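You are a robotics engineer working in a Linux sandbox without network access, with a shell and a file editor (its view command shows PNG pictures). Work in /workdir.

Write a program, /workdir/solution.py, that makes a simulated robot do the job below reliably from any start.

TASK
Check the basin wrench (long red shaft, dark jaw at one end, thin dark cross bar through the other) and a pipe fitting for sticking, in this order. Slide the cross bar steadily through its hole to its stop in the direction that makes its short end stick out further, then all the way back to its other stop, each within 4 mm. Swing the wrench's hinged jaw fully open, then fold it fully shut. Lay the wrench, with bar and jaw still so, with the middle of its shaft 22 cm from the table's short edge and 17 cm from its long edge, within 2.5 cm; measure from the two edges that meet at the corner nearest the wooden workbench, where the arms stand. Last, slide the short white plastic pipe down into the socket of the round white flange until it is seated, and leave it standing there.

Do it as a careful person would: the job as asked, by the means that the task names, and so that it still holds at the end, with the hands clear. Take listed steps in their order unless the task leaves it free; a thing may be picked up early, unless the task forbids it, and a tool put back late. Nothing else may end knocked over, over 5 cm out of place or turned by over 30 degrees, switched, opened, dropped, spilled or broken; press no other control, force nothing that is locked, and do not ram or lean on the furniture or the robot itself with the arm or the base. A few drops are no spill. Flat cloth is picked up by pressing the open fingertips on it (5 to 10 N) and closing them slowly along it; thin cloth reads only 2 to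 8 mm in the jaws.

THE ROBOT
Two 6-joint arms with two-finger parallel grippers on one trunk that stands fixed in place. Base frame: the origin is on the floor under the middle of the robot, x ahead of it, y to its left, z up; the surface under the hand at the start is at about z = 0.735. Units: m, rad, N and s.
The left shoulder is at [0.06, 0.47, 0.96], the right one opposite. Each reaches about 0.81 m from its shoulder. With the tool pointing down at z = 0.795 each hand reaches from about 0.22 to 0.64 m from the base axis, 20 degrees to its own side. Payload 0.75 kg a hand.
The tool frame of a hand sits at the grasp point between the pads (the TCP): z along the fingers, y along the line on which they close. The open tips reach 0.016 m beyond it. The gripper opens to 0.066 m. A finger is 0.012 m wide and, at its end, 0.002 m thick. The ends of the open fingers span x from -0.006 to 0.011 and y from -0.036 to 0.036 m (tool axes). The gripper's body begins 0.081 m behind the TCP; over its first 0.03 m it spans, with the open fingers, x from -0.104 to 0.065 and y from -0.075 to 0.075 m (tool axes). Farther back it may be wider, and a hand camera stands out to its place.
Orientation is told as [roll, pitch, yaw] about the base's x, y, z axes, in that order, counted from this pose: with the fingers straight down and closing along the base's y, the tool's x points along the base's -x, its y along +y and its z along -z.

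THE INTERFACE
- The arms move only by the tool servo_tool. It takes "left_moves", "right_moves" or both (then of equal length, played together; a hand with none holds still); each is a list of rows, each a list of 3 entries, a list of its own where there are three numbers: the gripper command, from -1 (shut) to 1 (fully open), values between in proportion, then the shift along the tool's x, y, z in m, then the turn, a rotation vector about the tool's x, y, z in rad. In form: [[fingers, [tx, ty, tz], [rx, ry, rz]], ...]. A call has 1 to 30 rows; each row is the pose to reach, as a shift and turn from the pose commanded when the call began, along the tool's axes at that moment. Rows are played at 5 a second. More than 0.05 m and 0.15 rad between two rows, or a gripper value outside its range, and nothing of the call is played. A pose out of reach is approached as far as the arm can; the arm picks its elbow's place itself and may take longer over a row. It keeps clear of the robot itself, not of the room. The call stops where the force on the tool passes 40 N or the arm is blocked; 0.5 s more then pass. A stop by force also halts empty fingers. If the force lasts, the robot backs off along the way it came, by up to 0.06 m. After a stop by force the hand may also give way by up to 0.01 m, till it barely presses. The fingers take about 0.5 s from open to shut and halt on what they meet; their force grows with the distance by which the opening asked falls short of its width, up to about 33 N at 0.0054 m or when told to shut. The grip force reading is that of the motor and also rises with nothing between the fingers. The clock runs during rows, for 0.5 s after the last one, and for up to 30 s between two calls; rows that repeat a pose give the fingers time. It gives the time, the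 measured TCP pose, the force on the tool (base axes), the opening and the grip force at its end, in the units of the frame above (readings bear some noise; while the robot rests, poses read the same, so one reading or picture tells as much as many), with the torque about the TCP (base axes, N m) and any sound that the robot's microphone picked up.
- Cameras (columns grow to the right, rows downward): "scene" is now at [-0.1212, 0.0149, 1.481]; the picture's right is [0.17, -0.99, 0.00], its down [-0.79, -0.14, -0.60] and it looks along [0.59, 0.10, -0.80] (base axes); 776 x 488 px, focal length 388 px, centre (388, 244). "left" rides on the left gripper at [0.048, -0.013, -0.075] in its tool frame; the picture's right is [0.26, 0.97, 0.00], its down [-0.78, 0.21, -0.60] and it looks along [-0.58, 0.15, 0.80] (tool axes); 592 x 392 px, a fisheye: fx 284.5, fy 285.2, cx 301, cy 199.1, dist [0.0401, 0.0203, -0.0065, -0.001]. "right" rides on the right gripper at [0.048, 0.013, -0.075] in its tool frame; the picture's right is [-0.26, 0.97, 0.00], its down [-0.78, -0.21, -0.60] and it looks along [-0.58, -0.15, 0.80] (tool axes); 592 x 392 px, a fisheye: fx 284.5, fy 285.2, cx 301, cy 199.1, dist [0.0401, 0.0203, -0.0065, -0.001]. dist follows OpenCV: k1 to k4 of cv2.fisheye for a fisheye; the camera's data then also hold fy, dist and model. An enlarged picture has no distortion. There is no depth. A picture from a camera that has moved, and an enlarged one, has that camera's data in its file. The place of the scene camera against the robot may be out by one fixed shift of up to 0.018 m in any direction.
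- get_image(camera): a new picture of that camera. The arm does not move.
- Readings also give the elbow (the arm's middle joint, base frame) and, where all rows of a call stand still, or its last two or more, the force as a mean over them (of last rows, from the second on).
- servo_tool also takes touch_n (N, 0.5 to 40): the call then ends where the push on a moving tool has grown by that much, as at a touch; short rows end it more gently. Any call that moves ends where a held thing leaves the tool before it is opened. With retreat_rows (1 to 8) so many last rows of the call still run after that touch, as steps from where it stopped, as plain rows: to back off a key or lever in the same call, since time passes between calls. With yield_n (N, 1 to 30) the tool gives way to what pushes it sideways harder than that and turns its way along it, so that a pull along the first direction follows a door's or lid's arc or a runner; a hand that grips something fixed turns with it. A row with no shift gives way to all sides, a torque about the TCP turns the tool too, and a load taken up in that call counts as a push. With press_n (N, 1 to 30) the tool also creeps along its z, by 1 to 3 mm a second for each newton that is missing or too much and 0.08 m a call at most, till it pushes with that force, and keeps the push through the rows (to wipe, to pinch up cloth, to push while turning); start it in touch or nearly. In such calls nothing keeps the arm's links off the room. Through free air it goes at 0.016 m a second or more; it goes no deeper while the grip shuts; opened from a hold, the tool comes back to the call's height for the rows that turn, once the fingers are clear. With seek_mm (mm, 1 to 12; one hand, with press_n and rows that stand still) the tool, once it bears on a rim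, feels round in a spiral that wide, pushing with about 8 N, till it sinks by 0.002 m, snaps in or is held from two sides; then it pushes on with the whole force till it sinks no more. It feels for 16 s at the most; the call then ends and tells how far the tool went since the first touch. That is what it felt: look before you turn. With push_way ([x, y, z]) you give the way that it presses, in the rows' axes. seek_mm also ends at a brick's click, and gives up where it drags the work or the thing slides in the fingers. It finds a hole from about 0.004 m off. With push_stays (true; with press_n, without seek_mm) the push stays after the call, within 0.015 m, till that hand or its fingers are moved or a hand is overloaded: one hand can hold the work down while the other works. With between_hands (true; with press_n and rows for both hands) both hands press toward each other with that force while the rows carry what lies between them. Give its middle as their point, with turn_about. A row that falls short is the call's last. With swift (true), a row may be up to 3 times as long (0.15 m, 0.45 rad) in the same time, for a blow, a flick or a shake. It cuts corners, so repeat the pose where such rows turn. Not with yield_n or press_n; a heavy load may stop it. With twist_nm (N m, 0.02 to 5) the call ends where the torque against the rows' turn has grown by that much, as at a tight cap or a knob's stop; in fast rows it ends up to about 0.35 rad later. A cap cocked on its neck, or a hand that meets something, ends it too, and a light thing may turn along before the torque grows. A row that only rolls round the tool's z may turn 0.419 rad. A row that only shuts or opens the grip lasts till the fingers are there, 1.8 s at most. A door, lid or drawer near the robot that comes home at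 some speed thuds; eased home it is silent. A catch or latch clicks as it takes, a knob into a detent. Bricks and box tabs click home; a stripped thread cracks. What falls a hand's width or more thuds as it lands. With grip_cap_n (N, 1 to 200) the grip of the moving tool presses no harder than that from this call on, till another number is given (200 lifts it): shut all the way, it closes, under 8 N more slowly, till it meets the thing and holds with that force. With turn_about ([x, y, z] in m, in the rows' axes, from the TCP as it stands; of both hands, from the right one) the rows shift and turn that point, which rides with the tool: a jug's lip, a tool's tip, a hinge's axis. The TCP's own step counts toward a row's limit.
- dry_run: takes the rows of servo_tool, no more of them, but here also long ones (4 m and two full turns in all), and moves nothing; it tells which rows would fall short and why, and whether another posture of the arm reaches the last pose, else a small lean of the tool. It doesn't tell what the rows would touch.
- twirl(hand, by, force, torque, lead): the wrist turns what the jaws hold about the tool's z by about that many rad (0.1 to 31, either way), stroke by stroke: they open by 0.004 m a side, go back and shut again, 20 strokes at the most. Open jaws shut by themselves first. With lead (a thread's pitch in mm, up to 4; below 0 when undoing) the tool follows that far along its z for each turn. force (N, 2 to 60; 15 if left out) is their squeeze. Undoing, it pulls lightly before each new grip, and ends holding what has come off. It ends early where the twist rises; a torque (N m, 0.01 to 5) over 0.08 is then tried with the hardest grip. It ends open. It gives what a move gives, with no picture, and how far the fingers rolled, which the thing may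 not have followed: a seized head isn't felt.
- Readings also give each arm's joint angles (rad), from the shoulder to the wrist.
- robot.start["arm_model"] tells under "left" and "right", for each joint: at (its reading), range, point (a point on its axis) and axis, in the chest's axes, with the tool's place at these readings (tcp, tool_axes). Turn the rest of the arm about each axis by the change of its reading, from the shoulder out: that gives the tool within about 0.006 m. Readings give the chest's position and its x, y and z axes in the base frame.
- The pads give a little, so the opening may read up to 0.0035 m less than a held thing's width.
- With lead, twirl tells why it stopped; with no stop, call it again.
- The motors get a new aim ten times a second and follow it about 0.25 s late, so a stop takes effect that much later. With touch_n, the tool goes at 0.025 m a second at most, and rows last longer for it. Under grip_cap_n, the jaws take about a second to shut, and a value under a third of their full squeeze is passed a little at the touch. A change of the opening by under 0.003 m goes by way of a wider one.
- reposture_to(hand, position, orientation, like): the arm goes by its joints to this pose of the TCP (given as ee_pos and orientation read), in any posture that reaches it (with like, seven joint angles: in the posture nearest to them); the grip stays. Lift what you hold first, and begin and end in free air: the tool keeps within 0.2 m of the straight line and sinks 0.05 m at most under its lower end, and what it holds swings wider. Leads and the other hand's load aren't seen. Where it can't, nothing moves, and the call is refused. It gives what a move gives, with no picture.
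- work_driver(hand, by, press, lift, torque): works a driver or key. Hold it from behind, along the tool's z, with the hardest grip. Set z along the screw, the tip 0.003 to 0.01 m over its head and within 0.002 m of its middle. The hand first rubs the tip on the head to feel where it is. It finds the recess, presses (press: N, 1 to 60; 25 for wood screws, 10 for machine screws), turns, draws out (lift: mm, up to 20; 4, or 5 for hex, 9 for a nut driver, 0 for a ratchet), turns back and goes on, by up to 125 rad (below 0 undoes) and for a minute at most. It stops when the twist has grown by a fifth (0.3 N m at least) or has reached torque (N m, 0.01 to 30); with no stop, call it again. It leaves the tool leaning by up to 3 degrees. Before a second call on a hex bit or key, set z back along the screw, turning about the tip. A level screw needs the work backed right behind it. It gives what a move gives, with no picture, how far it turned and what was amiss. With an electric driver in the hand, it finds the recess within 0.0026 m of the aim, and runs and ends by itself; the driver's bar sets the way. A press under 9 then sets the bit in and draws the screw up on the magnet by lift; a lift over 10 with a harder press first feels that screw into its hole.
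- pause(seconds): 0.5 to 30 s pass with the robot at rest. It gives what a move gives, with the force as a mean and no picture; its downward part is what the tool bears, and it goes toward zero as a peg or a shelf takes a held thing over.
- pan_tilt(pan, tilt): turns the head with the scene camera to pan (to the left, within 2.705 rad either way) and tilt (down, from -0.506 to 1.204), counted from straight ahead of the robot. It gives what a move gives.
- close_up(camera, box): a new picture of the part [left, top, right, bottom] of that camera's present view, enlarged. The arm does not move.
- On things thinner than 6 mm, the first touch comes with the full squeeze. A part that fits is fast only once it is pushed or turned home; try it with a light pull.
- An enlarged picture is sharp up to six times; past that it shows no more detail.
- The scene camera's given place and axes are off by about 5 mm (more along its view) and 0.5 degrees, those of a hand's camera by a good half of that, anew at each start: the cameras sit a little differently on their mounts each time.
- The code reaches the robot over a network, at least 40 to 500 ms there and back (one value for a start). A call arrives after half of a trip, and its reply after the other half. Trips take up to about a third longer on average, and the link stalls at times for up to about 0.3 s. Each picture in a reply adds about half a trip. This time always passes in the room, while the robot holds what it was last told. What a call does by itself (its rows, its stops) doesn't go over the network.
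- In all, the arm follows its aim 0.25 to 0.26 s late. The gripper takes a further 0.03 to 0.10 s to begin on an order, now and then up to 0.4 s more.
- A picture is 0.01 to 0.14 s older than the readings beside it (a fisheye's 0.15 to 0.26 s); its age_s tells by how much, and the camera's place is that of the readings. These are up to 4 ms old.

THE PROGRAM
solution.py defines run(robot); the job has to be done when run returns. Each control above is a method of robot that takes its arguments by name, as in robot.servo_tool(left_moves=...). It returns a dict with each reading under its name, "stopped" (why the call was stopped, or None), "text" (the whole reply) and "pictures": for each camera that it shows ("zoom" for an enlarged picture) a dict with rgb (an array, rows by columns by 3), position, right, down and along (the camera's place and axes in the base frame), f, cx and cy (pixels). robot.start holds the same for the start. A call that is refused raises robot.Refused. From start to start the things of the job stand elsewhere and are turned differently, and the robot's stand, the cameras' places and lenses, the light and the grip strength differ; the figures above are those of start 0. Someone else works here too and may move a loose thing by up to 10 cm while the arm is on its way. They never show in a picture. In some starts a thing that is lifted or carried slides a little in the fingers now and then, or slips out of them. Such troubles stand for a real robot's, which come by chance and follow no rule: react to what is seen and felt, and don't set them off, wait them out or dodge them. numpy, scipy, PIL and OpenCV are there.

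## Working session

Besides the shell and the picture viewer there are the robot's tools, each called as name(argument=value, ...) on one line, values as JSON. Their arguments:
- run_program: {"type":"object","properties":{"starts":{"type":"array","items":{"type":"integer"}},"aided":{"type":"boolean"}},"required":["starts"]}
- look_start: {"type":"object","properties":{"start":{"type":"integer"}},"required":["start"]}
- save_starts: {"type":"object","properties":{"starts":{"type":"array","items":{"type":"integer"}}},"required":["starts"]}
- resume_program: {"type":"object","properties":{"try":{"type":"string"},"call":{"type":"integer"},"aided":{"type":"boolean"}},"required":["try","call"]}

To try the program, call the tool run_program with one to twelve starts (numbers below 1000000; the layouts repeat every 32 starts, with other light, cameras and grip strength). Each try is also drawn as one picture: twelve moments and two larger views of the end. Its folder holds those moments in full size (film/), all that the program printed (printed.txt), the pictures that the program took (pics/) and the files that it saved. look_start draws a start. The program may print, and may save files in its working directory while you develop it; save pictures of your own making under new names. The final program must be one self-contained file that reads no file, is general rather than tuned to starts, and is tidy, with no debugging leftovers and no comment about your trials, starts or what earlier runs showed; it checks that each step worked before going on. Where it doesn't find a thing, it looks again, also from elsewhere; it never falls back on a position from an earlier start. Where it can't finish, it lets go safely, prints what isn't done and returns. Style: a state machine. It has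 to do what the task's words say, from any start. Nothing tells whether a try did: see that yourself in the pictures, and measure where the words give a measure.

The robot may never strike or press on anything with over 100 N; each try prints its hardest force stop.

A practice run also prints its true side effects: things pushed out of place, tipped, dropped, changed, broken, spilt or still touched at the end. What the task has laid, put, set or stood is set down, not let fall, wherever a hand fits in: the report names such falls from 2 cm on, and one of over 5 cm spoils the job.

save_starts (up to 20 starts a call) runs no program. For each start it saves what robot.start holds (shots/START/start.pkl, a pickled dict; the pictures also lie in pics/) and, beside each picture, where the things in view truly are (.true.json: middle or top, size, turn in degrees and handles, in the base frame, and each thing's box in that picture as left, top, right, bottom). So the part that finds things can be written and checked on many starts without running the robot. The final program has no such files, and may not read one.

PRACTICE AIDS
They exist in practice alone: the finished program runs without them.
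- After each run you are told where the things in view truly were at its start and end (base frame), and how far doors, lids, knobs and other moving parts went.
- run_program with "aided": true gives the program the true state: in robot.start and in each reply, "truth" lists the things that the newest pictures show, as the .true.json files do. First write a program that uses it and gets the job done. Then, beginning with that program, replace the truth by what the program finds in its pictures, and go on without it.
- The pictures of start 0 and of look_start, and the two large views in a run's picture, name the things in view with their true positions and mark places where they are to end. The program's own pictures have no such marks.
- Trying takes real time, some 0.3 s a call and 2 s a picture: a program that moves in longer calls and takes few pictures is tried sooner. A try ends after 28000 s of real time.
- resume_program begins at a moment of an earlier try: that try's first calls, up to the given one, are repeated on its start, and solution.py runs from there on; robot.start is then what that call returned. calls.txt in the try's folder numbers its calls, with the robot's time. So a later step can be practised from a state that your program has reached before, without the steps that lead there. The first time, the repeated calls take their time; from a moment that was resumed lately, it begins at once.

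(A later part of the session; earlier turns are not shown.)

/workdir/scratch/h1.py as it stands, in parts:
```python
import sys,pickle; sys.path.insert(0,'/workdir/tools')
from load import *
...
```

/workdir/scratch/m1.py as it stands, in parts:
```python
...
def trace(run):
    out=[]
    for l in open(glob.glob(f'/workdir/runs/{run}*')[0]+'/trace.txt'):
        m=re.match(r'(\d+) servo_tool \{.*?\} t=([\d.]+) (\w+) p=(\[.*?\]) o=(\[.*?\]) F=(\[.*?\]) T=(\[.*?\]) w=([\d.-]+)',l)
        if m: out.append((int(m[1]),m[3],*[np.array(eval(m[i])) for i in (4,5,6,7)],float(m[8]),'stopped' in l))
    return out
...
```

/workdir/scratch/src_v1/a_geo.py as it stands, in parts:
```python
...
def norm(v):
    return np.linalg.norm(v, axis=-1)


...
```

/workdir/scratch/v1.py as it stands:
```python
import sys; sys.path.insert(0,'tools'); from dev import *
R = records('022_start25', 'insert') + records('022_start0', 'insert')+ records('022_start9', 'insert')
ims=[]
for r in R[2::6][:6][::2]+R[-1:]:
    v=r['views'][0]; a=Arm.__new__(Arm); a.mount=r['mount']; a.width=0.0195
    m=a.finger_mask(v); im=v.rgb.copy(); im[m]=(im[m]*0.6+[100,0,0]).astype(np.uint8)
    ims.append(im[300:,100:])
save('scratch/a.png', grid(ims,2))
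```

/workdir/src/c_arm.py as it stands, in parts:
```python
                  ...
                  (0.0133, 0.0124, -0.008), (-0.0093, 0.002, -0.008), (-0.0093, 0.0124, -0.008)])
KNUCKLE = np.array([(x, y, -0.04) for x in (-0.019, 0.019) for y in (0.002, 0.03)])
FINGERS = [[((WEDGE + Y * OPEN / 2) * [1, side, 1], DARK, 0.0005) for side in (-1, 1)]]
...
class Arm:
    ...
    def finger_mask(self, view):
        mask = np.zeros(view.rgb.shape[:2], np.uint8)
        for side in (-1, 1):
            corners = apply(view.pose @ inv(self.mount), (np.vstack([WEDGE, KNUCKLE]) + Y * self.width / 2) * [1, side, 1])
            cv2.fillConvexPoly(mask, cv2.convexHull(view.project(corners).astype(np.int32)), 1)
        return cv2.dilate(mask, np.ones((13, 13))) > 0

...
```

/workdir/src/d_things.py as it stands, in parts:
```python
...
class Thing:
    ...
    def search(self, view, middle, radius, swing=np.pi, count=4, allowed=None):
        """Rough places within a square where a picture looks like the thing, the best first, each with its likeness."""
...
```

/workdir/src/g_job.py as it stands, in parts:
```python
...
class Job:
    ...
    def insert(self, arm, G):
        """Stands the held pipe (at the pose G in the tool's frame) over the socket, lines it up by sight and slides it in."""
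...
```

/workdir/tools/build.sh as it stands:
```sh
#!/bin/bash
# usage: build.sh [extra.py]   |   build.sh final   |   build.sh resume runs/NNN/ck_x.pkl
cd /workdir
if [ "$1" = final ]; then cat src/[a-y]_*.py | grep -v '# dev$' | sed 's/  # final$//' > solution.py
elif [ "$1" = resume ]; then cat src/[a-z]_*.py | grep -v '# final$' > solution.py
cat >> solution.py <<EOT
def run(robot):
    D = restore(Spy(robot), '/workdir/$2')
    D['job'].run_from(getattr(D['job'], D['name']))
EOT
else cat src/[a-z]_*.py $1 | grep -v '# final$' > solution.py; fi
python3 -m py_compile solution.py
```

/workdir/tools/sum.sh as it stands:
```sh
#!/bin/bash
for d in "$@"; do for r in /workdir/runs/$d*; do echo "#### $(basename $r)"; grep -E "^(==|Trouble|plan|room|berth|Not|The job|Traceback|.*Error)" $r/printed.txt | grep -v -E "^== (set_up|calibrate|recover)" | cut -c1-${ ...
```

View /workdir/scratch/a.png

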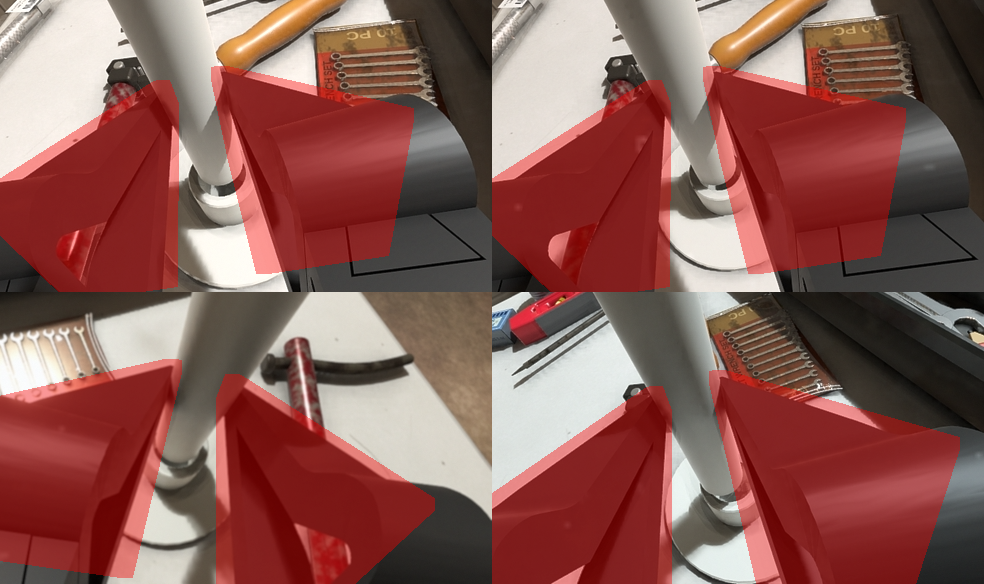

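```bash
cd /workdir; python3 - <<'EOF'
import sys; sys.path.insert(0,'/workdir/tools'); from ed import *
C='c_arm.py'
sub(C, "        return cv2.dilate(mask, np.ones((13, 13))) > 0", "        dark = view.rgb.mean(2) < 0.4 * view.white.mean()\n        return cv2.dilate(cv2.dilate(mask, np.ones((13, 13))) * dark, np.ones((7, 7))) > 0")
EOF
python3 scratch/v1.py; tools/build.sh
```

```text
(no output)
```

View /workdir/scratch/a.png

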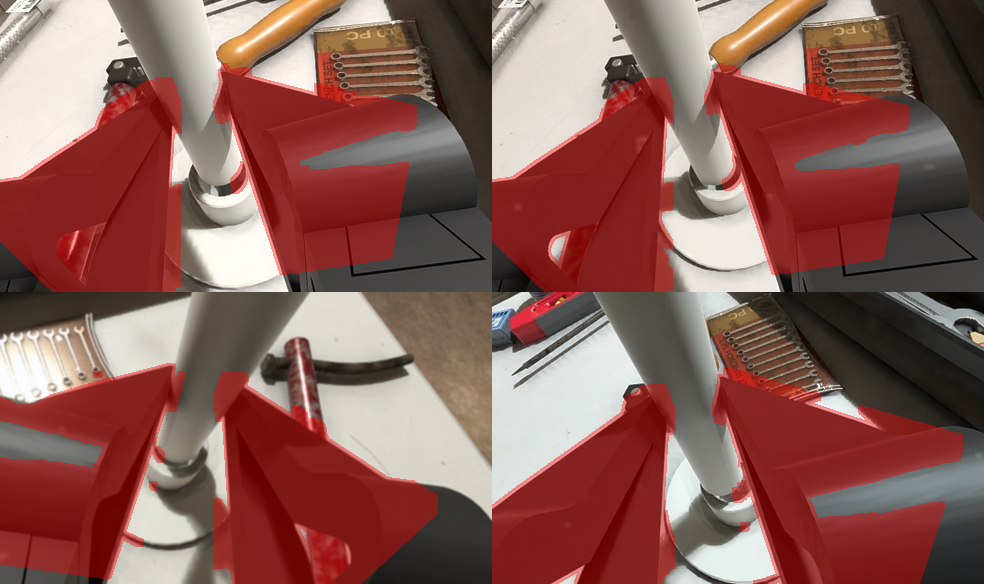

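```bash
cd /workdir; sed -i 's/for y in (0.002, 0.03)\])/for y in (0.004, 0.03)])/; s/< 0.4 \* view.white.mean()/< 0.35 * view.white.mean()/' src/c_arm.py; tools/build.sh
```

```text
(no output)
```

run_program(starts=[3,18,22], aided=true)

```text
start 3: the program ran to its end; ended at 379 s after 179 calls; force stops 0; side effects: none; picture: runs/028_start3/film.png
truly, at the start (base frame, m): wrench cross bar middle [0.299, 0.085, 0.745], slid to 0.008 (shut 0.0, open 0.03); wrench jaw middle [0.518, 0.252, 0.746], turned to 0.2 degrees (shut 0.0, open 60.0); basin wrench middle [0.41, 0.157, 0.745], turned 46.0 degrees; white pipe stub middle [0.429, -0.155, 0.746], turned 11.0 degrees; socket flange middle [0.436, 0.045, 0.751], turned 44.0 degrees; bagged supply tube middle [0.379, 0.251, 0.745], turned 43.0 degrees; large roller wheel middle [0.536, 0.103, 0.747], turned to 0.8 degrees (shut 0.0, open 360.0); rubber eraser block middle [0.552, -0.177, 0.747], turned 35.0 degrees; brad box middle [0.604, 0.318, 0.746], turned 108.0 degrees; midget wrench pouch middle [0.622, 0.021, 0.738], turned 44.0 degrees; rubber stopper middle [0.574, -0.202, 0.746], turned 45.0 degrees; spline roller middle [0.625, 0.099, 0.747], turned -3.0 degrees; steel coupler middle [0.604, -0.176, 0.744], turned 45.0 degrees; solder spool middle [0.681, 0.29, 0.756], turned 5.0 degrees; large socket middle [0.637, -0.143, 0.748], turned 45.0 degrees; torpedo level middle [0.683, 0.199, 0.747], turned 136.0 degrees
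truly, at the end (base frame, m): wrench cross bar middle [0.44, -0.091, 0.744], slid to 0.0005 (shut 0.0, open 0.03); wrench jaw middle [0.362, 0.174, 0.746], turned to -0.0 degrees (shut 0.0, open 60.0); basin wrench middle [0.416, 0.04, 0.745], turned 117.0 degrees; white pipe stub middle [0.471, 0.067, 0.796], turned -1.0 degrees; socket flange middle [0.471, 0.067, 0.751], turned 43.0 degrees; bagged supply tube middle [0.374, 0.254, 0.745], turned 42.0 degrees
truly, parts that move: wrench cross bar slides from 0 (shut) to 30 (open) mm: 8 at the start, -0 to 30 on the way, 0.5 at the end; wrench jaw turns from 0 (shut) to 60 (open) degrees: 0.2 at the start, -0 to 60 on the way, -0 at the end; large roller wheel turns from 0 (shut) to 360 (open) degrees: 0.8 at the start, 0.8 to 0.8 on the way, 0.8 at the end; small roller wheel turns from 0 (shut) to 360 (open) degrees: 0.1 at the start, 0.1 to 0.1 on the way, 0.1 at the end

== check_wrench W 416,40,745 y117 t0 | 0.0005 | -0.0 | P 429,-155,746 y11 t0 | F 468,65,751 y43 t0
   track basin wrench 0.37 [0.67, 0.63, 0.5] [  -4.8    8.     0.     1.6   -6.  -203.8]
   parts [0.61, 0.64, 0.3] [ 0.1  0.1  0.   1.2  0.4 14. ] slide -3.0 jaw -6.7
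off goal [-1.   5.5]
   track basin wrench 0.22 [0.56, 0.69, 0.61] [ 3.4 -7.   0.  -6.1  2.6 25.5]
   parts [0.56, 0.69, 0.62] [ 0.2  0.2  0.   1.4  0.5 12.2] slide -0.4 jaw 0.6
== survey W 416,40,745 y117 t0 | 0.0005 | -0.0 | P 429,-155,746 y11 t0 | F 468,65,751 y43 t0
   track basin wrench 0.41 [0.64, 0.95, 0.76] [ -0.7   1.5   0.    5.9   0.5 -44.3]
   parts [0.64, 0.95, 0.76] [0.1 0.1 0.  1.1 0.3 6.7] slide 0.1 jaw -1.9
   track flange 0.6 [0.87, 0.94] [-1. -1.  0.  0.]
   track white pipe 0.42 [0.92] [-0.1 -0.   0.  -0.5]
== seat_pipe W 416,40,745 y117 t0 | 0.0005 | -0.0 | P 429,-155,746 y11 t0 | F 468,65,751 y43 t0
plan white pipe 0 1.43 right [  50.   33.  122. -120.   22.  158.]
   track white pipe 0.37 [0.92] [4.  3.  0.  6.6]
   down [-0.7  1.5  1.2  1.8 -0.2  3.3]
   down [-0.9 -1.2 -2.1 -1.4  8.2  1.3]
   down [-0.7 -0.1 -1.2 -4.4  5.7 -3.3]
   held 0.0203 [-1.1  1.4 -0.6 -1.1  3.  -3.8] W 416,40,745 y117 t0 | 0.0005 | -0.0 | P 428,-155,746 y10 t0 | F 468,65,751 y43 t0
   pipe [  1.7  -0.5   1.  -19.2   0.9] 0.95
   socket [ 6.3 -3.7 -0.1  0. ] [0.48, 0.72]
   off [-8.6 -1.3 15.2] W 416,40,745 y117 t0 | 0.0005 | -0.0 | P 465,57,839 y-136 t89 | F 468,65,751 y43 t0
   pipe [-0.1  0.2  0.5 -8.9  2.7] 0.89
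   socket [-4.4  7.3 -1.1  0. ] [0.85, 0.81]
   off [ 3.3 -8.5 11.2] W 416,40,745 y117 t0 | 0.0005 | -0.0 | P 472,57,834 y123 t90 | F 468,65,751 y43 t0
   pipe [ 0.1 -0.3 -0.6 10.2 -4.5] 0.98
   socket [-0.6  0.5  0.   0. ] [0.73, 0.81]
   off [-0.1 -0.6  0.6] W 416,40,745 y117 t0 | 0.0005 | -0.0 | P 468,64,824 y108 t91 | F 468,65,751 y43 t0
   pipe [ 0.1 -0.1 -0.2  3.1 -1.7] 0.97
   socket [ 0.7 -0.6 -1.3  0. ] [1.0, 0.81]
   off [-1.4  1.  -3.9] W 416,40,745 y117 t0 | 0.0005 | -0.0 | P 468,65,818 y113 t91 | F 468,65,751 y43 t0
   in [ 1.1  2.  -0.3  6.9 -5.4 -1.9] W 416,40,745 y117 t0 | 0.0005 | -0.0 | P 470,66,796 y78 t91 | F 470,67,751 y43 t0
== check_all W 416,40,745 y117 t0 | 0.0005 | -0.0 | P 471,67,796 y-1 t90 | F 471,67,751 y43 t0
   stands [472.9  72.   -1.2   6.1  11.6] [0.87, 0.84, 0.86]
   track basin wrench 0.45 [0.61, 0.95, 0.75] [ 0.  -0.   0.  -0.4  0.1  1.4]
   parts [0.61, 0.95, 0.75] [0.1 0.1 0.  1.1 0.3 6.8] slide 0.2 jaw -1.8
off goal [1.8 0.1]
The job is done.

start 18: the program ran to its end; ended at 543 s after 259 calls; force stops 11, the hardest at 40 N; side effects: none; picture: runs/028_start18/film.png
truly, at the start (base frame, m): wrench cross bar middle [0.338, -0.007, 0.744], slid to 0.008 (shut 0.0, open 0.03); wrench jaw middle [0.557, 0.159, 0.746], turned to 0.2 degrees (shut 0.0, open 60.0); basin wrench middle [0.449, 0.064, 0.745], turned 46.0 degrees; white pipe stub middle [0.394, -0.111, 0.746], turned -172.0 degrees; socket flange middle [0.491, -0.04, 0.751], turned 133.0 degrees; bagged supply tube middle [0.379, 0.251, 0.745], turned 43.0 degrees; rubber eraser block middle [0.552, -0.177, 0.747], turned 35.0 degrees; large roller wheel middle [0.537, 0.104, 0.747], turned to 0.7 degrees (shut 0.0, open 360.0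); rubber stopper middle [0.574, -0.202, 0.746], turned 45.0 degrees; square key middle [0.58, -0.175, 0.742], turned -56.0 degrees; dark nut middle [0.588, -0.166, 0.741], turned 45.0 degrees; brad box middle [0.604, 0.317, 0.746], turned 108.0 degrees; brass slug middle [0.6, -0.157, 0.741], turned 45.0 degrees; steel coupler middle [0.604, -0.177, 0.744], turned 45.0 degrees; carpenter pencil middle [0.604, -0.139, 0.741], turned 27.0 degrees; rubber washer middle [0.623, -0.156, 0.74], turned 45.0 degrees
truly, at the end (base frame, m): wrench cross bar middle [0.353, -0.018, 0.744], slid to 0.0003 (shut 0.0, open 0.03); wrench jaw middle [0.573, 0.149, 0.746], turned to -0.0 degrees (shut 0.0, open 60.0); basin wrench middle [0.467, 0.051, 0.745], turned 48.0 degrees; folding table top [0.778, -0.141, 0.735], turned -45.0 degrees; white pipe stub middle [0.394, -0.111, 0.746], turned -172.0 degrees; socket flange middle [0.491, -0.04, 0.751], turned 133.0 degrees; bagged supply tube middle [0.379, 0.251, 0.745], turned 43.0 degrees
truly, parts that move: wrench cross bar slides from 0 (shut) to 30 (open) mm: 8 at the start, 0.3 to 30 on the way, 0.3 at the end; wrench jaw turns from 0 (shut) to 60 (open) degrees: 0.2 at the start, 0 to 1.2 on the way, -0 at the end; large roller wheel turns from 0 (shut) to 360 (open) degrees: 0.7 at the start, -3.8 to 1.8 on the way, -0.3 at the end; small roller wheel turns from 0 (shut) to 360 (open) degrees: 0.4 at the start, 0.4 to 6.1 on the way, 6.1 at the end
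 -26.1]
   parts [0.53, 0.63, 0.0] [  0.2   0.2   0.    1.3   0.4 100. ] slide -0.2 jaw 30.0
   down [-0.9 -0.  -0.5 -1.9  4.3 -4.5]
   down [ 0.8  0.7 -1.   2.  -1.7  1.1]
   down [ 0.4  0.7 -0.4  1.   0.2  0.8]
   held 0.0174 [ 0.6  0.5 -0.4  2.  -1.6  1.5] W 465,56,745 y48 t0 | 0.0003 | 0.1 | P 394,-111,746 y-172 t0 | F 491,-40,751 y133 t0
Trouble: the left arm was stopped: stopped in row 3 (left hand): the force on the tool passed its limit at 40 N (the readings are from after the stop); the commanded pose is now the measured one
== recover W 463,58,745 y48 t0 | 0.0003 | 0.1 | P 394,-111,746 y-172 t0 | F 491,-40,751 y133 t0
== survey W 466,52,745 y48 t0 | 0.0003 | -0.0 | P 394,-111,746 y-172 t0 | F 491,-40,751 y133 t0
   track basin wrench 0.48 [0.66, 0.77, 0.95] [ 2.  -5.   0.  -0.6 -0.3 -4.1]
   parts [0.66, 0.77, 0.95] [ 0.1  0.1  0.   0.9  0.3 10.5] slide -0.4 jaw 0.2
   track flange 0.71 [0.96, 0.97] [-0.1 -0.   0.   0. ]
   track white pipe 0.43 [0.94] [-0.  0.  0.  0.]
== swing_jaw W 466,52,745 y48 t0 | 0.0003 | -0.0 | P 394,-111,746 y-172 t0 | F 491,-40,751 y133 t0
room 2.55 1.65 [ 0.40943589  0.10189435  0.744       1.04552811 -0.00043181  0.00375741]
plan basin wrench 0 1.25 right [53. 61. 51. -3. 42.  7.]
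   track basin wrench 0.43 [0.5, 0.0, 0.82] [ 2.5  2.   0.  -5.6  0.  20.4]
   parts [0.51, 0.0, 0.86] [ 0.6  0.6  0.   1.2 10.  37.2] slide -0.4 jaw 6.1
   down [-1.4 -0.1  0.1 -0.6  9.   1.5]
   down [-1.9 -1.5 -2.6 -5.9 13.4  1.3]
   down [-0.5  1.5  2.   1.7  0.8  0.7]
   held 0.0169 [ 0.1  2.4  2.4  6.3 -3.1  0.7] W 467,53,745 y48 t0 | 0.0003 | -0.0 | P 394,-111,746 y-172 t0 | F 491,-40,751 y133 t0
Trouble: the right arm was stopped: stopped in row 6 (right hand): the force on the tool passed its limit at 40 N (the readings are from after the stop); the commanded pose is now the measured one
== recover W 464,50,745 y48 t0 | 0.0003 | 0.0 | P 394,-111,746 y-172 t0 | F 491,-40,751 y133 t0
== survey W 467,51,745 y48 t0 | 0.0003 | -0.0 | P 394,-111,746 y-172 t0 | F 491,-40,751 y133 t0
   track basin wrench 0.46 [0.67, 0.76, 0.94] [-0.6 -2.   0.  -1.3  0.1  0.8]
   parts [0.67, 0.76, 0.94] [ 0.1  0.1  0.   0.9  0.3 10.5] slide -0.4 jaw 0.2
   track flange 0.71 [0.98, 0.97] [-0.1 -0.   0.   0. ]
   track white pipe 0.42 [0.93] [0.  0.  0.  0.1]
== give_up W 467,51,745 y48 t0 | 0.0003 | -0.0 | P 394,-111,746 y-172 t0 | F 491,-40,751 y133 t0
Not done: swing the jaw open and fold it shut; lay the wrench at its place; seat the pipe in the flange

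start 22: the program ran to its end; ended at 552 s after 248 calls; force stops 0; side effects: none; picture: runs/028_start22/film.png
truly, at the start (base frame, m): wrench cross bar middle [0.231, 0.05, 0.744], slid to 0.008 (shut 0.0, open 0.03); wrench jaw middle [0.45, 0.217, 0.746], turned to 0.2 degrees (shut 0.0, open 60.0); basin wrench middle [0.342, 0.121, 0.745], turned 46.0 degrees; white pipe stub middle [0.523, -0.075, 0.746], turned 51.0 degrees; socket flange middle [0.395, -0.008, 0.751], turned 43.0 degrees; bagged supply tube middle [0.379, 0.251, 0.745], turned 43.0 degrees; brad box middle [0.604, 0.317, 0.746], turned 108.0 degrees; large roller wheel middle [0.537, 0.104, 0.747], turned to 0.7 degrees (shut 0.0, open 360.0); rubber eraser block middle [0.552, -0.177, 0.747], turned 35.0 degrees; solder spool middle [0.681, 0.29, 0.756], turned 5.0 degrees; square key middle [0.58, -0.175, 0.742], turned -56.0 degrees; torpedo level middle [0.683, 0.198, 0.747], turned 136.0 degrees; spline roller middle [0.625, 0.099, 0.747], turned -3.0 degrees; rubber stopper middle [0.574, -0.202, 0.746], turned 45.0 degrees; carpenter pencil middle [0.604, -0.139, 0.741], turned 27.0 degrees; brass slug middle [0.6, -0.157, 0.741], turned 45.0 degrees
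truly, at the end (base frame, m): wrench cross bar middle [0.312, -0.042, 0.744], slid to 0.0002 (shut 0.0, open 0.03); wrench jaw middle [0.502, 0.159, 0.746], turned to -0.0 degrees (shut 0.0, open 60.0); basin wrench middle [0.414, 0.045, 0.745], turned 57.0 degrees; white pipe stub middle [0.462, -0.004, 0.796], turned -67.0 degrees; socket flange middle [0.437, -0.036, 0.751], turned 41.0 degrees; bagged supply tube middle [0.379, 0.251, 0.745], turned 43.0 degrees
truly, parts that move: wrench cross bar slides from 0 (shut) to 30 (open) mm: 8 at the start, 0.1 to 30 on the way, 0.2 at the end; wrench jaw turns from 0 (shut) to 60 (open) degrees: 0.2 at the start, 0 to 60 on the way, -0 at the end; large roller wheel turns from 0 (shut) to 360 (open) degrees: 0.7 at the start, 0.7 to 0.7 on the way, 0.7 at the end; small roller wheel turns from 0 (shut) to 360 (open) degrees: 0.4 at the start, 0.4 to 0.4 on the way, 0.4 at the end
.8 left [ 57.  58.  63. -50.  40.  95.]
   track white pipe 0.06 [0.52] [-3.2  4.4  0.  79.5]
Trouble: the white pipe is not where it was
== recover W 414,45,745 y57 t0 | 0.0002 | -0.0 | P 462,-4,796 y-67 t90 | F 437,-36,751 y41 t0
== survey W 414,45,745 y57 t0 | 0.0002 | -0.0 | P 462,-4,796 y-67 t90 | F 437,-36,751 y41 t0
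   track basin wrench 0.52 [0.67, 0.92, 0.95] [ 0.   0.   0.   0.  -0.  -0.5]
   parts [0.67, 0.92, 0.95] [0.1 0.1 0.  0.9 0.3 9.9] slide -0.5 jaw 0.3
   track flange 0.63 [0.88, 0.96] [0. 0. 0. 0.]
   stands [442.3 -29.1   2.    5.6   0.8] [0.87, 0.88, 0.1]
   stands [442.3 -29.2   0.2  20.6  -3.1] [0.85, 0.89, 0.1]
   stands [442.3 -29.1   2.5 -30.8   6.9] [0.85, 0.94, 0.12]
   stands [442.2 -29.1  -5.9   9.3  -5.4] [0.87, 0.86, 0.11]
   stands [438.9 -32.9  -0.4   0.1   2.9] [0.39, 0.4, 0.12]
   stands [438.  -26.7   1.9 -10.1  -0.6] [0.42, 0.42, 0.13]
   stands [442.3 -29.1   2.4 -31.    7. ] [0.85, 0.94, 0.12]
   stands [445.3 -35.1   1.7   2.5   6.4] [0.24, 0.33, 0.1]
   stands [443.1 -23.7   1.6 -16.    0.9] [0.19, 0.49, 0.11]
   track white pipe 0.19 [0.64] [-2.1 -0.1  0.  -0.8]
== seat_pipe W 414,45,745 y57 t0 | 0.0002 | -0.0 | P 462,-4,796 y-67 t90 | F 437,-36,751 y41 t0
plan white pipe 0 1.98 left [ 56.  65.  46. -32.  55.  73.]
   track white pipe 0.07 [0.51] [ -2.7  10.1   0.  207.1]
Trouble: the white pipe is not where it was
== recover W 414,45,745 y57 t0 | 0.0002 | -0.0 | P 462,-4,796 y-67 t90 | F 437,-36,751 y41 t0
== survey W 414,45,745 y57 t0 | 0.0002 | -0.0 | P 462,-4,796 y-67 t90 | F 437,-36,751 y41 t0
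   track basin wrench 0.52 [0.67, 0.92, 0.95] [-0.   0.   0.   0.   0.  -0.1]
   parts [0.67, 0.92, 0.95] [0.1 0.1 0.  0.9 0.3 9.9] slide -0.5 jaw 0.3
   track flange 0.63 [0.89, 0.96] [-0.  0.  0.  0.]
   stands [442.3 -29.1  -0.4  16.9  -2.6] [0.85, 0.89, 0.1]
   stands [442.3 -29.1  -0.3  17.   -2.5] [0.86, 0.89, 0.1]
   stands [442.3 -29.    2.8 -31.1   5.4] [0.84, 0.94, 0.1]
   stands [442.2 -29.1  -4.7   6.6  -8.2] [0.86, 0.86, 0.1]
   stands [438.7 -32.7  -0.6  -1.1   3.9] [0.38, 0.37, 0.11]
   stands [438.  -26.6  -0.5 -18.3   2.9] [0.44, 0.43, 0.1]
   stands [442.3 -29.1   3.4 -16.2   1.1] [0.85, 0.92, 0.08]
   stands [444.  -35.1   0.5   0.3  -2. ] [0.24, 0.35, 0.07]
   stands [443.8 -23.5   4.8 -50.9   8.9] [0.24, 0.43, 0.2]
   track white pipe 0.19 [0.65] [ 0.2  0.1  0.  -1. ]
== give_up W 414,45,745 y57 t0 | 0.0002 | -0.0 | P 462,-4,796 y-67 t90 | F 437,-36,751 y41 t0
Not done: seat the pipe in the flange
```

```bash
cd /workdir; tools/sum.sh 028_start3; grep -E "stroke|lifted|carried|set \[" runs/028_start3/printed.txt | cut -c1-170; echo; W=150 tools/sum.sh 028_start22 | head -30; grep -A40 -m1 "== seat_pipe" runs/028_start22/printed.txt | cut -c1-170
```

```text
#### 028_start3
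== survey W 410,157,745 y46 t2 | 0.008 | 0.2 | P 429,-155,746 y11 t0 | F 436,45,751 y44 t0
== slide_bar_out W 410,157,745 y46 t2 | 0.008 | 0.2 | P 429,-155,746 y11 t0 | F 436,45,751 y44 t0
plan basin wrench 1 0.12 left [  58.   42.   87.   -4.   42. -157.]
== slide_bar_back W 414,151,745 y50 t0 | 0.03 | 0.4 | P 429,-155,746 y11 t0 | F 436,45,751 y44 t0
plan basin wrench 1 0.82 left [  56.   53.   65.   -0.   62. -160.]
== swing_jaw W 413,151,745 y49 t0 | 0.0 | 0.3 | P 429,-155,746 y11 t0 | F 436,45,751 y44 t0
plan basin wrench 2 0.14 left [ 27.  48.  74.  -0.  58. -15.]
== lay_wrench W 412,152,745 y49 t0 | 0.0 | 0.0 | P 429,-155,746 y11 t0 | F 436,45,751 y44 t0
berth 2.31 [0. 0.] 117.0
plan flange 0 0.26 left [ 46.  49.  72.  16.  48. -54.]
plan basin wrench 0 0.95 left [  37.   38.   98.   24.   40. -114.]
== check_wrench W 416,40,745 y117 t0 | 0.0005 | -0.0 | P 429,-155,746 y11 t0 | F 468,65,751 y43 t0
== survey W 416,40,745 y117 t0 | 0.0005 | -0.0 | P 429,-155,746 y11 t0 | F 468,65,751 y43 t0
== seat_pipe W 416,40,745 y117 t0 | 0.0005 | -0.0 | P 429,-155,746 y11 t0 | F 468,65,751 y43 t0
plan white pipe 0 1.43 right [  50.   33.  122. -120.   22.  158.]
== check_all W 416,40,745 y117 t0 | 0.0005 | -0.0 | P 471,67,796 y-1 t90 | F 471,67,751 y43 t0
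The job is done.
   stroke [ 0.4 -0.4  0.4 -7.7 -2.8  0.9] 0.009 W 414,151,745 y49 t1 | 0.03 | 0.4 | P 429,-155,746 y11 t0 | F 436,45,751 y44 t0
   stroke [  1.2  -3.2   0.7  -8.6 -12.8  -8.3] 0.0092 W 413,151,745 y49 t0 | -0.0 | 0.3 | P 429,-155,746 y11 t0 | F 436,45,751 y44 t0
   stroke 0.0263 W 418,148,745 y52 t0 | 0.0 | 60.0 | P 429,-155,746 y11 t0 | F 436,45,751 y44 t0
   stroke 0.0263 W 412,152,745 y49 t1 | 0.0 | -0.0 | P 429,-155,746 y11 t0 | F 436,45,751 y44 t0
   lifted 0.018 [ 0.8  0.1  0.7 -0.7  0.9  2.3] W 412,152,745 y49 t0 | 0.0 | 0.0 | P 429,-155,746 y11 t0 | F 436,44,769 y43 t0
   carried [-0.3  1.6 -2.7  3.5  4.3 -0.4] 0.0316 W 412,152,745 y49 t0 | 0.0 | 0.0 | P 429,-155,746 y11 t0 | F 466,69,767 y43 t0
   set [-0.2 -0.7 -0.1 -1.8  1.5 -3.1] W 412,152,745 y49 t0 | 0.0 | 0.0 | P 429,-155,746 y11 t0 | F 466,67,751 y43 t0
   lifted 0.018 [-0.8  1.7  0.4  1.7 -3.4 -1.9] W 410,153,763 y48 t7 | 0.0005 | 0.0 | P 429,-155,746 y11 t0 | F 468,65,751 y43 t0
   carried [ 0.3  0.1 -3.2  1.1  1.5  6.1] 0.0166 W 415,41,758 y117 t8 | 0.0005 | 0.0 | P 429,-155,746 y11 t0 | F 468,65,751 y43 t0
   set [ 1.2 -0.5  2.4 -7.1 -2.4  1.6] W 416,40,746 y117 t3 | 0.0005 | 0.0 | P 429,-155,746 y11 t0 | F 468,65,751 y43 t0

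#### 028_start22
== survey W 342,121,745 y46 t0 | 0.008 | 0.2 | P 523,-75,746 y51 t0 | F 395,-8,751 y43 t0
== slide_bar_out W 342,121,745 y46 t0 | 0.008 | 0.2 | P 523,-75,746 y51 t0 | F 395,-8,751 y43 t0
plan basin wrench 1 0.14 left [64. 47. 76.  0. 57. 27.]
== slide_bar_back W 342,121,745 y47 t0 | 0.03 | 0.0 | P 523,-75,746 y51 t0 | F 395,-8,751 y43 t0
plan basin wrench 1 0.16 right [62. 50. 70.  0. 60. 99.]
== swing_jaw W 344,124,745 y47 t0 | 0.0001 | 0.6 | P 523,-75,746 y51 t0 | F 437,-36,751 y41 t0
plan basin wrench 2 0.0 left [34. 42. 88. -0. 51. -9.]
== lay_wrench W 341,125,745 y46 t0 | 0.0001 | -0.0 | P 523,-75,746 y51 t0 | F 437,-36,751 y41 t0
berth 2.24 [0. 0.] 11.0
plan flange 0 0.22 right [ 49.  50.  72.  15.  46. 130.]
Trouble: the flange is not where it was
== survey W 341,125,745 y46 t0 | 0.0001 | -0.0 | P 523,-75,746 y51 t0 | F 437,-36,751 y41 t0
== lay_wrench W 341,125,745 y46 t0 | 0.0001 | -0.0 | P 523,-75,746 y51 t0 | F 437,-36,751 y41 t0
berth 0.79 [0. 4.] 57.0
plan basin wrench 0 0.33 left [51. 37. 97.  0. 46. 97.]
== check_wrench W 414,45,745 y57 t0 | 0.0002 | -0.0 | P 523,-75,746 y51 t0 | F 437,-36,751 y41 t0
== survey W 414,45,745 y57 t0 | 0.0002 | -0.0 | P 523,-75,746 y51 t0 | F 437,-36,751 y41 t0
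== seat_pipe W 414,45,745 y57 t0 | 0.0002 | -0.0 | P 523,-75,746 y51 t0 | F 437,-36,751 y41 t0
plan white pipe 0 0.77 right [ 37.  48.  82.  20.  21. -30.]
== check_all W 414,45,745 y57 t0 | 0.0002 | -0.0 | P 462,-4,796 y-67 t90 | F 437,-36,751 y41 t0
Trouble: the pipe is not seated
== survey W 414,45,745 y57 t0 | 0.0002 | -0.0 | P 462,-4,796 y-67 t90 | F 437,-36,751 y41 t0
== seat_pipe W 414,45,745 y57 t0 | 0.0002 | -0.0 | P 462,-4,796 y-67 t90 | F 437,-36,751 y41 t0
plan white pipe 0 1.08 right [ 55.  57.  66. -50.  36.  94.]
Trouble: the white pipe is not where it was
== survey W 414,45,745 y57 t0 | 0.0002 | -0.0 | P 462,-4,796 y-67 t90 | F 437,-36,751 y41 t0
== seat_pipe W 414,45,745 y57 t0 | 0.0002 | -0.0 | P 462,-4,796 y-67 t90 | F 437,-36,751 y41 t0
plan white pipe 0 1.2 left [ 57.  58.  63. -50.  40.  95.]
Trouble: the white pipe is not where it was
== seat_pipe W 414,45,745 y57 t0 | 0.0002 | -0.0 | P 523,-75,746 y51 t0 | F 437,-36,751 y41 t0
plan white pipe 0 0.77 right [ 37.  48.  82.  20.  21. -30.]
   track white pipe 0.21 [0.83] [ -1.    0.4   0.  -16.6]
   down [-1.6 -0.6 -1.2 -3.7  7.7  0.7]
   down [ 0.2 -0.4  0.1 -1.9  1.8 -6.1]
   down [ 0.1  0.5 -0.5  0.3  3.6 -1.4]
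   held 0.0198 [ 0.9  0.3 -0.5  5.6  1.4  3.7] W 414,45,745 y57 t0 | 0.0002 | -0.0 | P 524,-75,746 y50 t1 | F 437,-36,751 y41 t0
   pipe [1.6 0.  0.5 3.3 6.8] 0.9
   socket [ 0.1  1.7 -0.5  0. ] [0.97, 0.84]
   off [ 1.7 -1.2 25.5] W 414,45,745 y57 t0 | 0.0002 | -0.0 | P 439,-37,847 y-26 t90 | F 437,-36,751 y41 t0
   pipe [ -0.2   0.2   0.7 -10.4   2.8] 0.7
   socket [ 4.3  7.3 -0.3  0. ] [0.18, 0.8]
   off [ -4.4 -10.2   9.7] W 414,45,745 y57 t0 | 0.0002 | -0.0 | P 438,-37,832 y-94 t89 | F 437,-36,751 y41 t0
   pipe [ 0.1 -0.2 -0.7 10.5 -3.2] 0.91
   socket [-4.5 -7.1 -0.6  0. ] [0.83, 0.71]
   off [4.3 6.8 2.8] W 414,45,745 y57 t0 | 0.0002 | -0.0 | P 442,-29,825 y-74 t90 | F 437,-36,751 y41 t0
   pipe [ 0.  -0.  -0.1  2.6 -1. ] 0.81
   socket [ 0.2 -0.5  0.   0. ] [0.82, 0.81]
   off [ 2.6  4.8 -0.7] W 414,45,745 y57 t0 | 0.0002 | -0.0 | P 440,-33,822 y79 t91 | F 437,-36,751 y41 t0
   pipe [ 0.1 -0.2 -0.3  4.7 -3.4] 0.71
   socket [ 5.8 10.7 -0.   0. ] [0.07, 0.82]
   off [ -4.7 -10.   -0.6] W 414,45,745 y57 t0 | 0.0002 | -0.0 | P 439,-37,822 y45 t90 | F 437,-36,751 y41 t0
   pipe [-0.1  0.1  0.4 -8.3 -0.5] 0.92
   socket [7.5 7.1 0.5 0. ] [0.31, 0.68]
   off [-5.6 -5.2 -0.7] W 414,45,745 y57 t0 | 0.0002 | -0.0 | P 445,-24,822 y-2 t90 | F 437,-36,751 y41 t0
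   pipe [-0.1  0.1  0.2 -2.6  0.5] 0.96
   socket [6.6 7.4 0.6 0. ] [0.37, 0.82]
   off [-5.7 -5.2 -1. ] W 414,45,745 y57 t0 | 0.0002 | -0.0 | P 452,-17,822 y59 t90 | F 437,-36,751 y41 t0
   pipe [-0.  -0.  -0.   0.2 -0.8] 0.97
   socket [1.7 4.7 0.1 0. ] [0.36, 0.66]
   off [-1.3 -3.4 -4.5] W 414,45,745 y57 t0 | 0.0002 | -0.0 | P 458,-10,818 y122 t90 | F 437,-36,751 y41 t0
   in [ 1.6  1.6 -0.5 13.6 -5.2 -2.2] W 414,45,745 y57 t0 | 0.0002 | -0.0 | P 461,-5,796 y65 t90 | F 437,-36,751 y41 t0
== check_all W 414,45,745 y57 t0 | 0.0002 | -0.0 | P 462,-4,796 y-67 t90 | F 437,-36,751 y41 t0
   stands [462.1   3.1   3.    6.   19.9] [0.26, 0.26, 0.97]
   stands [467.1  -3.4   2.   -4.3   3.2] [0.27, 0.33, 0.43]
   stands [464.6   4.    0.9  13.4  14.8] [0.28, 0.26, 0.95]
   stands [453.8   4.2  10.6  16.2  32.3] [0.26, 0.43, 0.9]
   stands [453.   -2.7   4.1   2.4   9.2] [0.35, 0.38, 0.2]
   stands [453.8   4.3   4.   15.3  10.6] [0.25, 0.44, 0.47]
   stands [467.5   3.3  -1.8   7.   10.1] [0.27, 0.29, 0.99]
   stands [471.3  -3.1  -2.1  -8.1   3.3] [0.24, 0.38, 0.47]
```

```bash
cd /workdir; W=150 tools/sum.sh 028_start18 | head -24; grep -n "stopped" runs/028_start18/trace.txt | head -3 | cut -c1-400
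```

```text
#### 028_start18
== survey W 449,64,745 y46 t0 | 0.008 | 0.2 | P 394,-111,746 y-172 t0 | F 491,-40,751 y133 t0
== slide_bar_out W 449,64,745 y46 t0 | 0.008 | 0.2 | P 394,-111,746 y-172 t0 | F 491,-40,751 y133 t0
plan basin wrench 1 0.17 right [52. 53. 65.  0. 62. 90.]
== slide_bar_out W 451,65,745 y47 t0 | 0.0291 | 1.2 | P 394,-111,746 y-172 t0 | F 491,-40,751 y133 t0
plan basin wrench 1 0.18 right [50. 53. 65.  0. 62. 87.]
== slide_bar_back W 454,62,745 y49 t0 | 0.03 | 0.9 | P 394,-111,746 y-172 t0 | F 491,-40,751 y133 t0
plan basin wrench 1 0.21 right [49. 53. 64.  0. 62. 84.]
== swing_jaw W 455,65,745 y49 t0 | 0.0003 | 0.5 | P 394,-111,746 y-172 t0 | F 491,-40,751 y133 t0
room 3.29 0.83 [ 0.43834724  0.09439311  0.744       1.26616576 -0.00024312  0.00823703]
plan basin wrench 0 0.59 left [45. 54. 64. -1. 54. 94.]
Trouble: the left arm was stopped: stopped in row 2 (left hand): the force on the tool passed its limit at 40 N (the readings are from after the stop)
Trouble: the left arm was stopped: stopped in row 2 (left hand): the force on the tool passed its limit at 40 N (the readings are from after the stop)
== survey W 459,62,745 y50 t0 | 0.0007 | 0.1 | P 394,-111,746 y-172 t0 | F 491,-40,751 y133 t0
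== swing_jaw W 459,62,745 y50 t0 | 0.0007 | 0.1 | P 394,-111,746 y-172 t0 | F 491,-40,751 y133 t0
room 2.75 1.45 [ 0.42201228  0.11209824  0.744       1.26879301 -0.0000958   0.00167002]
plan basin wrench 0 0.65 left [ 46.  55.  62.  -1.  55. -85.]
Trouble: the left arm was stopped: stopped in row 6 (left hand): the force on the tool passed its limit at 40 N (the readings are from after the stop)
Trouble: the left arm was stopped: stopped in row 2 (left hand): the force on the tool passed its limit at 40 N (the readings are from after the stop)
== survey W 459,61,745 y49 t0 | 0.0007 | 0.0 | P 394,-111,746 y-172 t0 | F 491,-40,751 y133 t0
== swing_jaw W 459,61,745 y49 t0 | 0.0007 | 0.0 | P 394,-111,746 y-172 t0 | F 491,-40,751 y133 t0
room 2.72 1.6 [ 0.42242966  0.11064362  0.744       1.25861742 -0.00009517  0.00503383]
plan basin wrench 0 0.81 left [40. 55. 61. 18. 56. 78.]
Trouble: the left arm was stopped: stopped in row 7 (left hand): the force on the tool passed its limit at 40 N (the readings are from after the stop)
109:109 servo_tool {} t=228.4 left p=[0.456, 0.0762, 0.7566] o=[-0.079, -0.022, 0.89] F=[-15.4, 16.7, -1.3] T=[-0.27, -0.32, -0.08] w=0.0171 g=33.1 stops so far: 1, the hardest at 40 N | stopped in row 2 (left hand): the force on the tool passed its limit at 40 N (the readings are from after the stop); the commanded pose is now the measured one
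110:110 servo_tool {} t=229.6 left p=[0.4602, 0.0721, 0.7567] o=[-0.11, -0.025, 0.892] F=[-11.7, 11.2, -1.6] T=[-0.23, -0.35, -0.03] w=0.0171 g=32.7 stops so far: 2, the hardest at 40 N | stopped in row 2 (left hand): the force on the tool passed its limit at 40 N (the readings are from after the stop); the commanded pose is now the measured one
132:132 servo_tool {} t=275.1 left p=[0.4588, 0.0752, 0.752] o=[0.084, 0.026, -2.246] F=[-11.2, 11.0, 1.3] T=[-0.07, -0.09, 0.02] w=0.0172 g=33.1 stops so far: 3, the hardest at 40 N | stopped in row 6 (left hand): the force on the tool passed its limit at 40 N (the readings are from after the stop); the commanded pose is now the measured one
```

```bash
cd /workdir; sed -n '103,113p;128,135p' runs/028_start18/trace.txt | cut -c1-190; grep -B3 -A12 -m1 "room 3.29" runs/028_start18/printed.txt | cut -c1-170; python3 - <<'EOF'
import re,glob,numpy as np
for run in sorted(glob.glob('/workdir/runs/028*')):
    F=[]
    for l in open(run+'/trace.txt'):
        m=re.search(r' F=\[([^\]]*)\]',l)
        if m: F.append(np.linalg.norm([float(x) for x in m.group(1).split(',')]))
    print(run, np.percentile(F,[50,75,90,97,100]).round(1))
EOF
```

```text
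103 servo_tool {} t=220.0 left p=[0.4598, 0.0712, 0.7804] o=[-0.11, -0.023, 0.892] F=[4.2, -4.1, 5.4] T=[0.33, 0.28, 0.08] w=0.0301 g=0.1 
104 servo_tool {} t=221.2 left p=[0.4595, 0.0722, 0.7731] o=[-0.11, -0.021, 0.892] F=[4.7, -5.1, 5.6] T=[0.32, 0.34, 0.05] w=0.0301 g=0.1 
105 servo_tool {} t=222.6 left p=[0.4592, 0.0727, 0.7616] o=[-0.108, -0.021, 0.892] F=[3.0, -2.8, 5.6] T=[0.3, 0.32, 0.04] w=0.0301 g=0.1 
106 servo_tool {} t=223.8 left p=[0.459, 0.0729, 0.7534] o=[-0.108, -0.021, 0.892] F=[4.7, -5.8, 5.6] T=[0.31, 0.37, 0.09] w=0.0301 g=0.0 
107 servo_tool {} t=225.5 left p=[0.4589, 0.0731, 0.753] o=[-0.107, -0.017, 0.89] F=[-12.3, 11.0, 7.4] T=[-0.18, -0.37, 0.0] w=0.0171 g=33.0 
108 servo_tool {} t=227.3 left p=[0.4569, 0.0747, 0.7574] o=[-0.086, -0.021, 0.89] F=[8.2, -7.2, -24.3] T=[-0.3, -0.29, -0.08] w=0.0171 g=33.2 
109 servo_tool {} t=228.4 left p=[0.456, 0.0762, 0.7566] o=[-0.079, -0.022, 0.89] F=[-15.4, 16.7, -1.3] T=[-0.27, -0.32, -0.08] w=0.0171 g=33.1 stops so far: 1, the hardest at 40 N | stopped
110 servo_tool {} t=229.6 left p=[0.4602, 0.0721, 0.7567] o=[-0.11, -0.025, 0.892] F=[-11.7, 11.2, -1.6] T=[-0.23, -0.35, -0.03] w=0.0171 g=32.7 stops so far: 2, the hardest at 40 N | stoppe
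111 servo_tool {} t=230.6 left p=[0.4607, 0.0712, 0.7559] o=[-0.115, -0.023, 0.892] F=[11.4, -12.2, -13.3] T=[0.28, 0.33, -0.03] w=0.0171 g=32.5 stops so far: 2, the hardest at 40 N
112 servo_tool {} t=232.2 left p=[0.4629, 0.0692, 0.7628] o=[-0.127, -0.021, 0.891] F=[-1.0, 2.1, -7.9] T=[-0.25, -0.22, -0.02] w=0.0323 g=0.0 stops so far: 2, the hardest at 40 N
113 servo_tool {} t=234.1 left p=[0.4653, 0.0677, 0.829] o=[-0.152, -0.019, 0.894] F=[-4.1, 2.0, -8.6] T=[-0.28, -0.35, 0.02] w=0.0323 g=0.0 stops so far: 2, the hardest at 40 N
128 servo_tool {} t=268.7 left p=[0.4617, 0.0706, 0.773] o=[0.112, 0.018, -2.241] F=[3.8, -4.3, 5.5] T=[0.26, 0.36, 0.08] w=0.03 g=0.0 stops so far: 2, the hardest at 40 N
129 servo_tool {} t=270.2 left p=[0.4614, 0.0706, 0.7641] o=[0.112, 0.018, -2.241] F=[4.7, -5.2, 5.3] T=[0.31, 0.38, 0.1] w=0.03 g=0.1 stops so far: 2, the hardest at 40 N
130 servo_tool {} t=271.6 left p=[0.4616, 0.0717, 0.7516] o=[0.112, 0.023, -2.244] F=[-8.4, 8.9, 4.3] T=[0.22, 0.34, 0.01] w=0.03 g=0.0 stops so far: 2, the hardest at 40 N
131 servo_tool {} t=273.3 left p=[0.4624, 0.0713, 0.7518] o=[0.112, 0.023, -2.244] F=[-18.1, 16.5, 5.2] T=[-0.28, -0.19, -0.02] w=0.0171 g=32.5 stops so far: 2, the hardest at 40 N
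132 servo_tool {} t=275.1 left p=[0.4588, 0.0752, 0.752] o=[0.084, 0.026, -2.246] F=[-11.2, 11.0, 1.3] T=[-0.07, -0.09, 0.02] w=0.0172 g=33.1 stops so far: 3, the hardest at 40 N | stopped i
133 servo_tool {} t=276.3 left p=[0.4627, 0.0701, 0.7528] o=[0.115, 0.018, -2.246] F=[18.0, -18.2, -19.1] T=[0.23, 0.33, 0.03] w=0.0171 g=33.2 stops so far: 3, the hardest at 40 N
134 servo_tool {} t=277.4 left p=[0.4621, 0.0709, 0.7539] o=[0.115, 0.019, -2.246] F=[-16.6, 16.9, -0.7] T=[-0.16, -0.24, 0.02] w=0.0171 g=33.1 stops so far: 4, the hardest at 40 N | stopped
135 servo_tool {} t=278.4 left p=[0.4621, 0.0702, 0.7541] o=[0.115, 0.016, -2.246] F=[3.9, -3.9, -9.0] T=[0.39, 0.54, -0.03] w=0.0171 g=33.4 stops so far: 4, the hardest at 40 N
   track basin wrench 0.38 [0.56, 0.84, 0.0] [ 1.8  2.5  0.   0.7 -0.2  0. ]
   parts [0.56, 0.84, 0.0] [  0.1   0.1   0.    1.5   0.3 100. ] slide -0.2 jaw 0.5
== swing_jaw W 455,65,745 y49 t0 | 0.0003 | 0.5 | P 394,-111,746 y-172 t0 | F 491,-40,751 y133 t0
room 3.29 0.83 [ 0.43834724  0.09439311  0.744       1.26616576 -0.00024312  0.00823703]
plan basin wrench 0 0.59 left [45. 54. 64. -1. 54. 94.]
   track basin wrench 0.34 [0.45, 0.0, 0.81] [-0.3 -0.5  0.  -2.6  0.  -5.9]
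   parts [0.51, 0.0, 0.83] [ 0.3  0.4  0.   1.2 10.  23.4] slide -0.2 jaw 1.2
   down [0.1 0.2 0.9 0.2 0.8 0.6]
   down [-0.1  0.7 -0.6  1.6  2.3  1.1]
   down [-0.3  0.9  1.1  1.7  2.1  1.5]
   held 0.0171 [-0.4  1.1  0.8 -0.7  5.1 -0.5] W 456,64,745 y49 t0 | 0.0007 | 0.5 | P 394,-111,746 y-172 t0 | F 491,-40,751 y133 t0
Trouble: the left arm was stopped: stopped in row 2 (left hand): the force on the tool passed its limit at 40 N (the readings are from after the stop); the commanded pose
== recover W 452,68,749 y49 t1 | 0.0007 | 0.4 | P 394,-111,746 y-172 t0 | F 491,-40,751 y133 t0
Trouble: the left arm was stopped: stopped in row 2 (left hand): the force on the tool passed its limit at 40 N (the readings are from after the stop); the commanded pose
== recover W 457,64,749 y49 t1 | 0.0007 | 0.4 | P 394,-111,746 y-172 t0 | F 491,-40,751 y133 t0
== survey W 459,62,745 y50 t0 | 0.0007 | 0.1 | P 394,-111,746 y-172 t0 | F 491,-40,751 y133 t0
/workdir/runs/028_start18 [10.6 19.2 26.3 29.4 40.2]
/workdir/runs/028_start22 [13.4 18.1 21.8 27.1 28.4]
/workdir/runs/028_start3 [ 9.9 15.9 20.8 22.8 25.4]
```

```bash
cd /workdir; cat scratch/m1.py | head -60; head -c 600 runs/028_start18/calls.txt
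```

```text
import sys; sys.path.insert(0,'tools')
from dev import *
import re
def chains(run):
    ck = sorted(glob.glob(f'/workdir/runs/{run}*/ck_*'))[0]
    u = Unpk(open(ck,'rb')); u.robot=None; D=u.load()
    return {a.side:a for a in D['job'].arms}
def trace(run):
    out=[]
    for l in open(glob.glob(f'/workdir/runs/{run}*')[0]+'/trace.txt'):
        m=re.match(r'(\d+) servo_tool \{.*?\} t=([\d.]+) (\w+) p=(\[.*?\]) o=(\[.*?\]) F=(\[.*?\]) T=(\[.*?\]) w=([\d.-]+)',l)
        if m: out.append((int(m[1]),m[3],*[np.array(eval(m[i])) for i in (4,5,6,7)],float(m[8]),'stopped' in l))
    return out
if __name__=='__main__':
    run=sys.argv[1]; A=chains(run)
    lo,hi=int(sys.argv[2]),int(sys.argv[3])
    last={}
    for n,side,p,o,F,Tq,w,st in trace(run):
        T=frame(Rotation.from_euler('xyz',o).as_matrix()@DOWN,p); q=A[side].chain.posture(T); J=A[side].chain.forward(q)[1]
        tau=J.T@np.r_[F,Tq]
        if lo<=n<=hi: print(n,side[0],np.degrees(q).round().astype(int),'dq',(np.degrees(q-last.get(side,q))).round(1),'tau',tau.round(2),'F',F.round(),int(norm(F)),'z',p[2],'w',w,'STOP' if st else '')
        last[side]=q
1 3.6 s servo_tool
2 7.7 s servo_tool
3 8.9 s pan_tilt
4 9.0 s close_up
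5 9.7 s close_up
6 9.9 s close_up
7 10.2 s close_up
8 18.7 s close_up
9 28.5 s close_up
10 29.5 s close_up
11 34.4 s servo_tool
12 34.5 s close_up
13 37.8 s servo_tool
14 37.9 s close_up
15 40.4 s servo_tool
16 40.5 s close_up
17 43.6 s servo_tool
18 43.7 s close_up
19 48.6 s servo_tool
20 48.7 s close_up
21 51.2 s servo_tool
22 51.3 s close_up
23 53.6 s servo_tool
24 53.7 s close_up
25 57.4 s servo_tool
26 57.5 s close_up
27 61.7 s servo_tool
28 70.7 s close_up
29 71.8 s close_up
30 76.5 s close_up
31 77.8 s close_up
32 8
```

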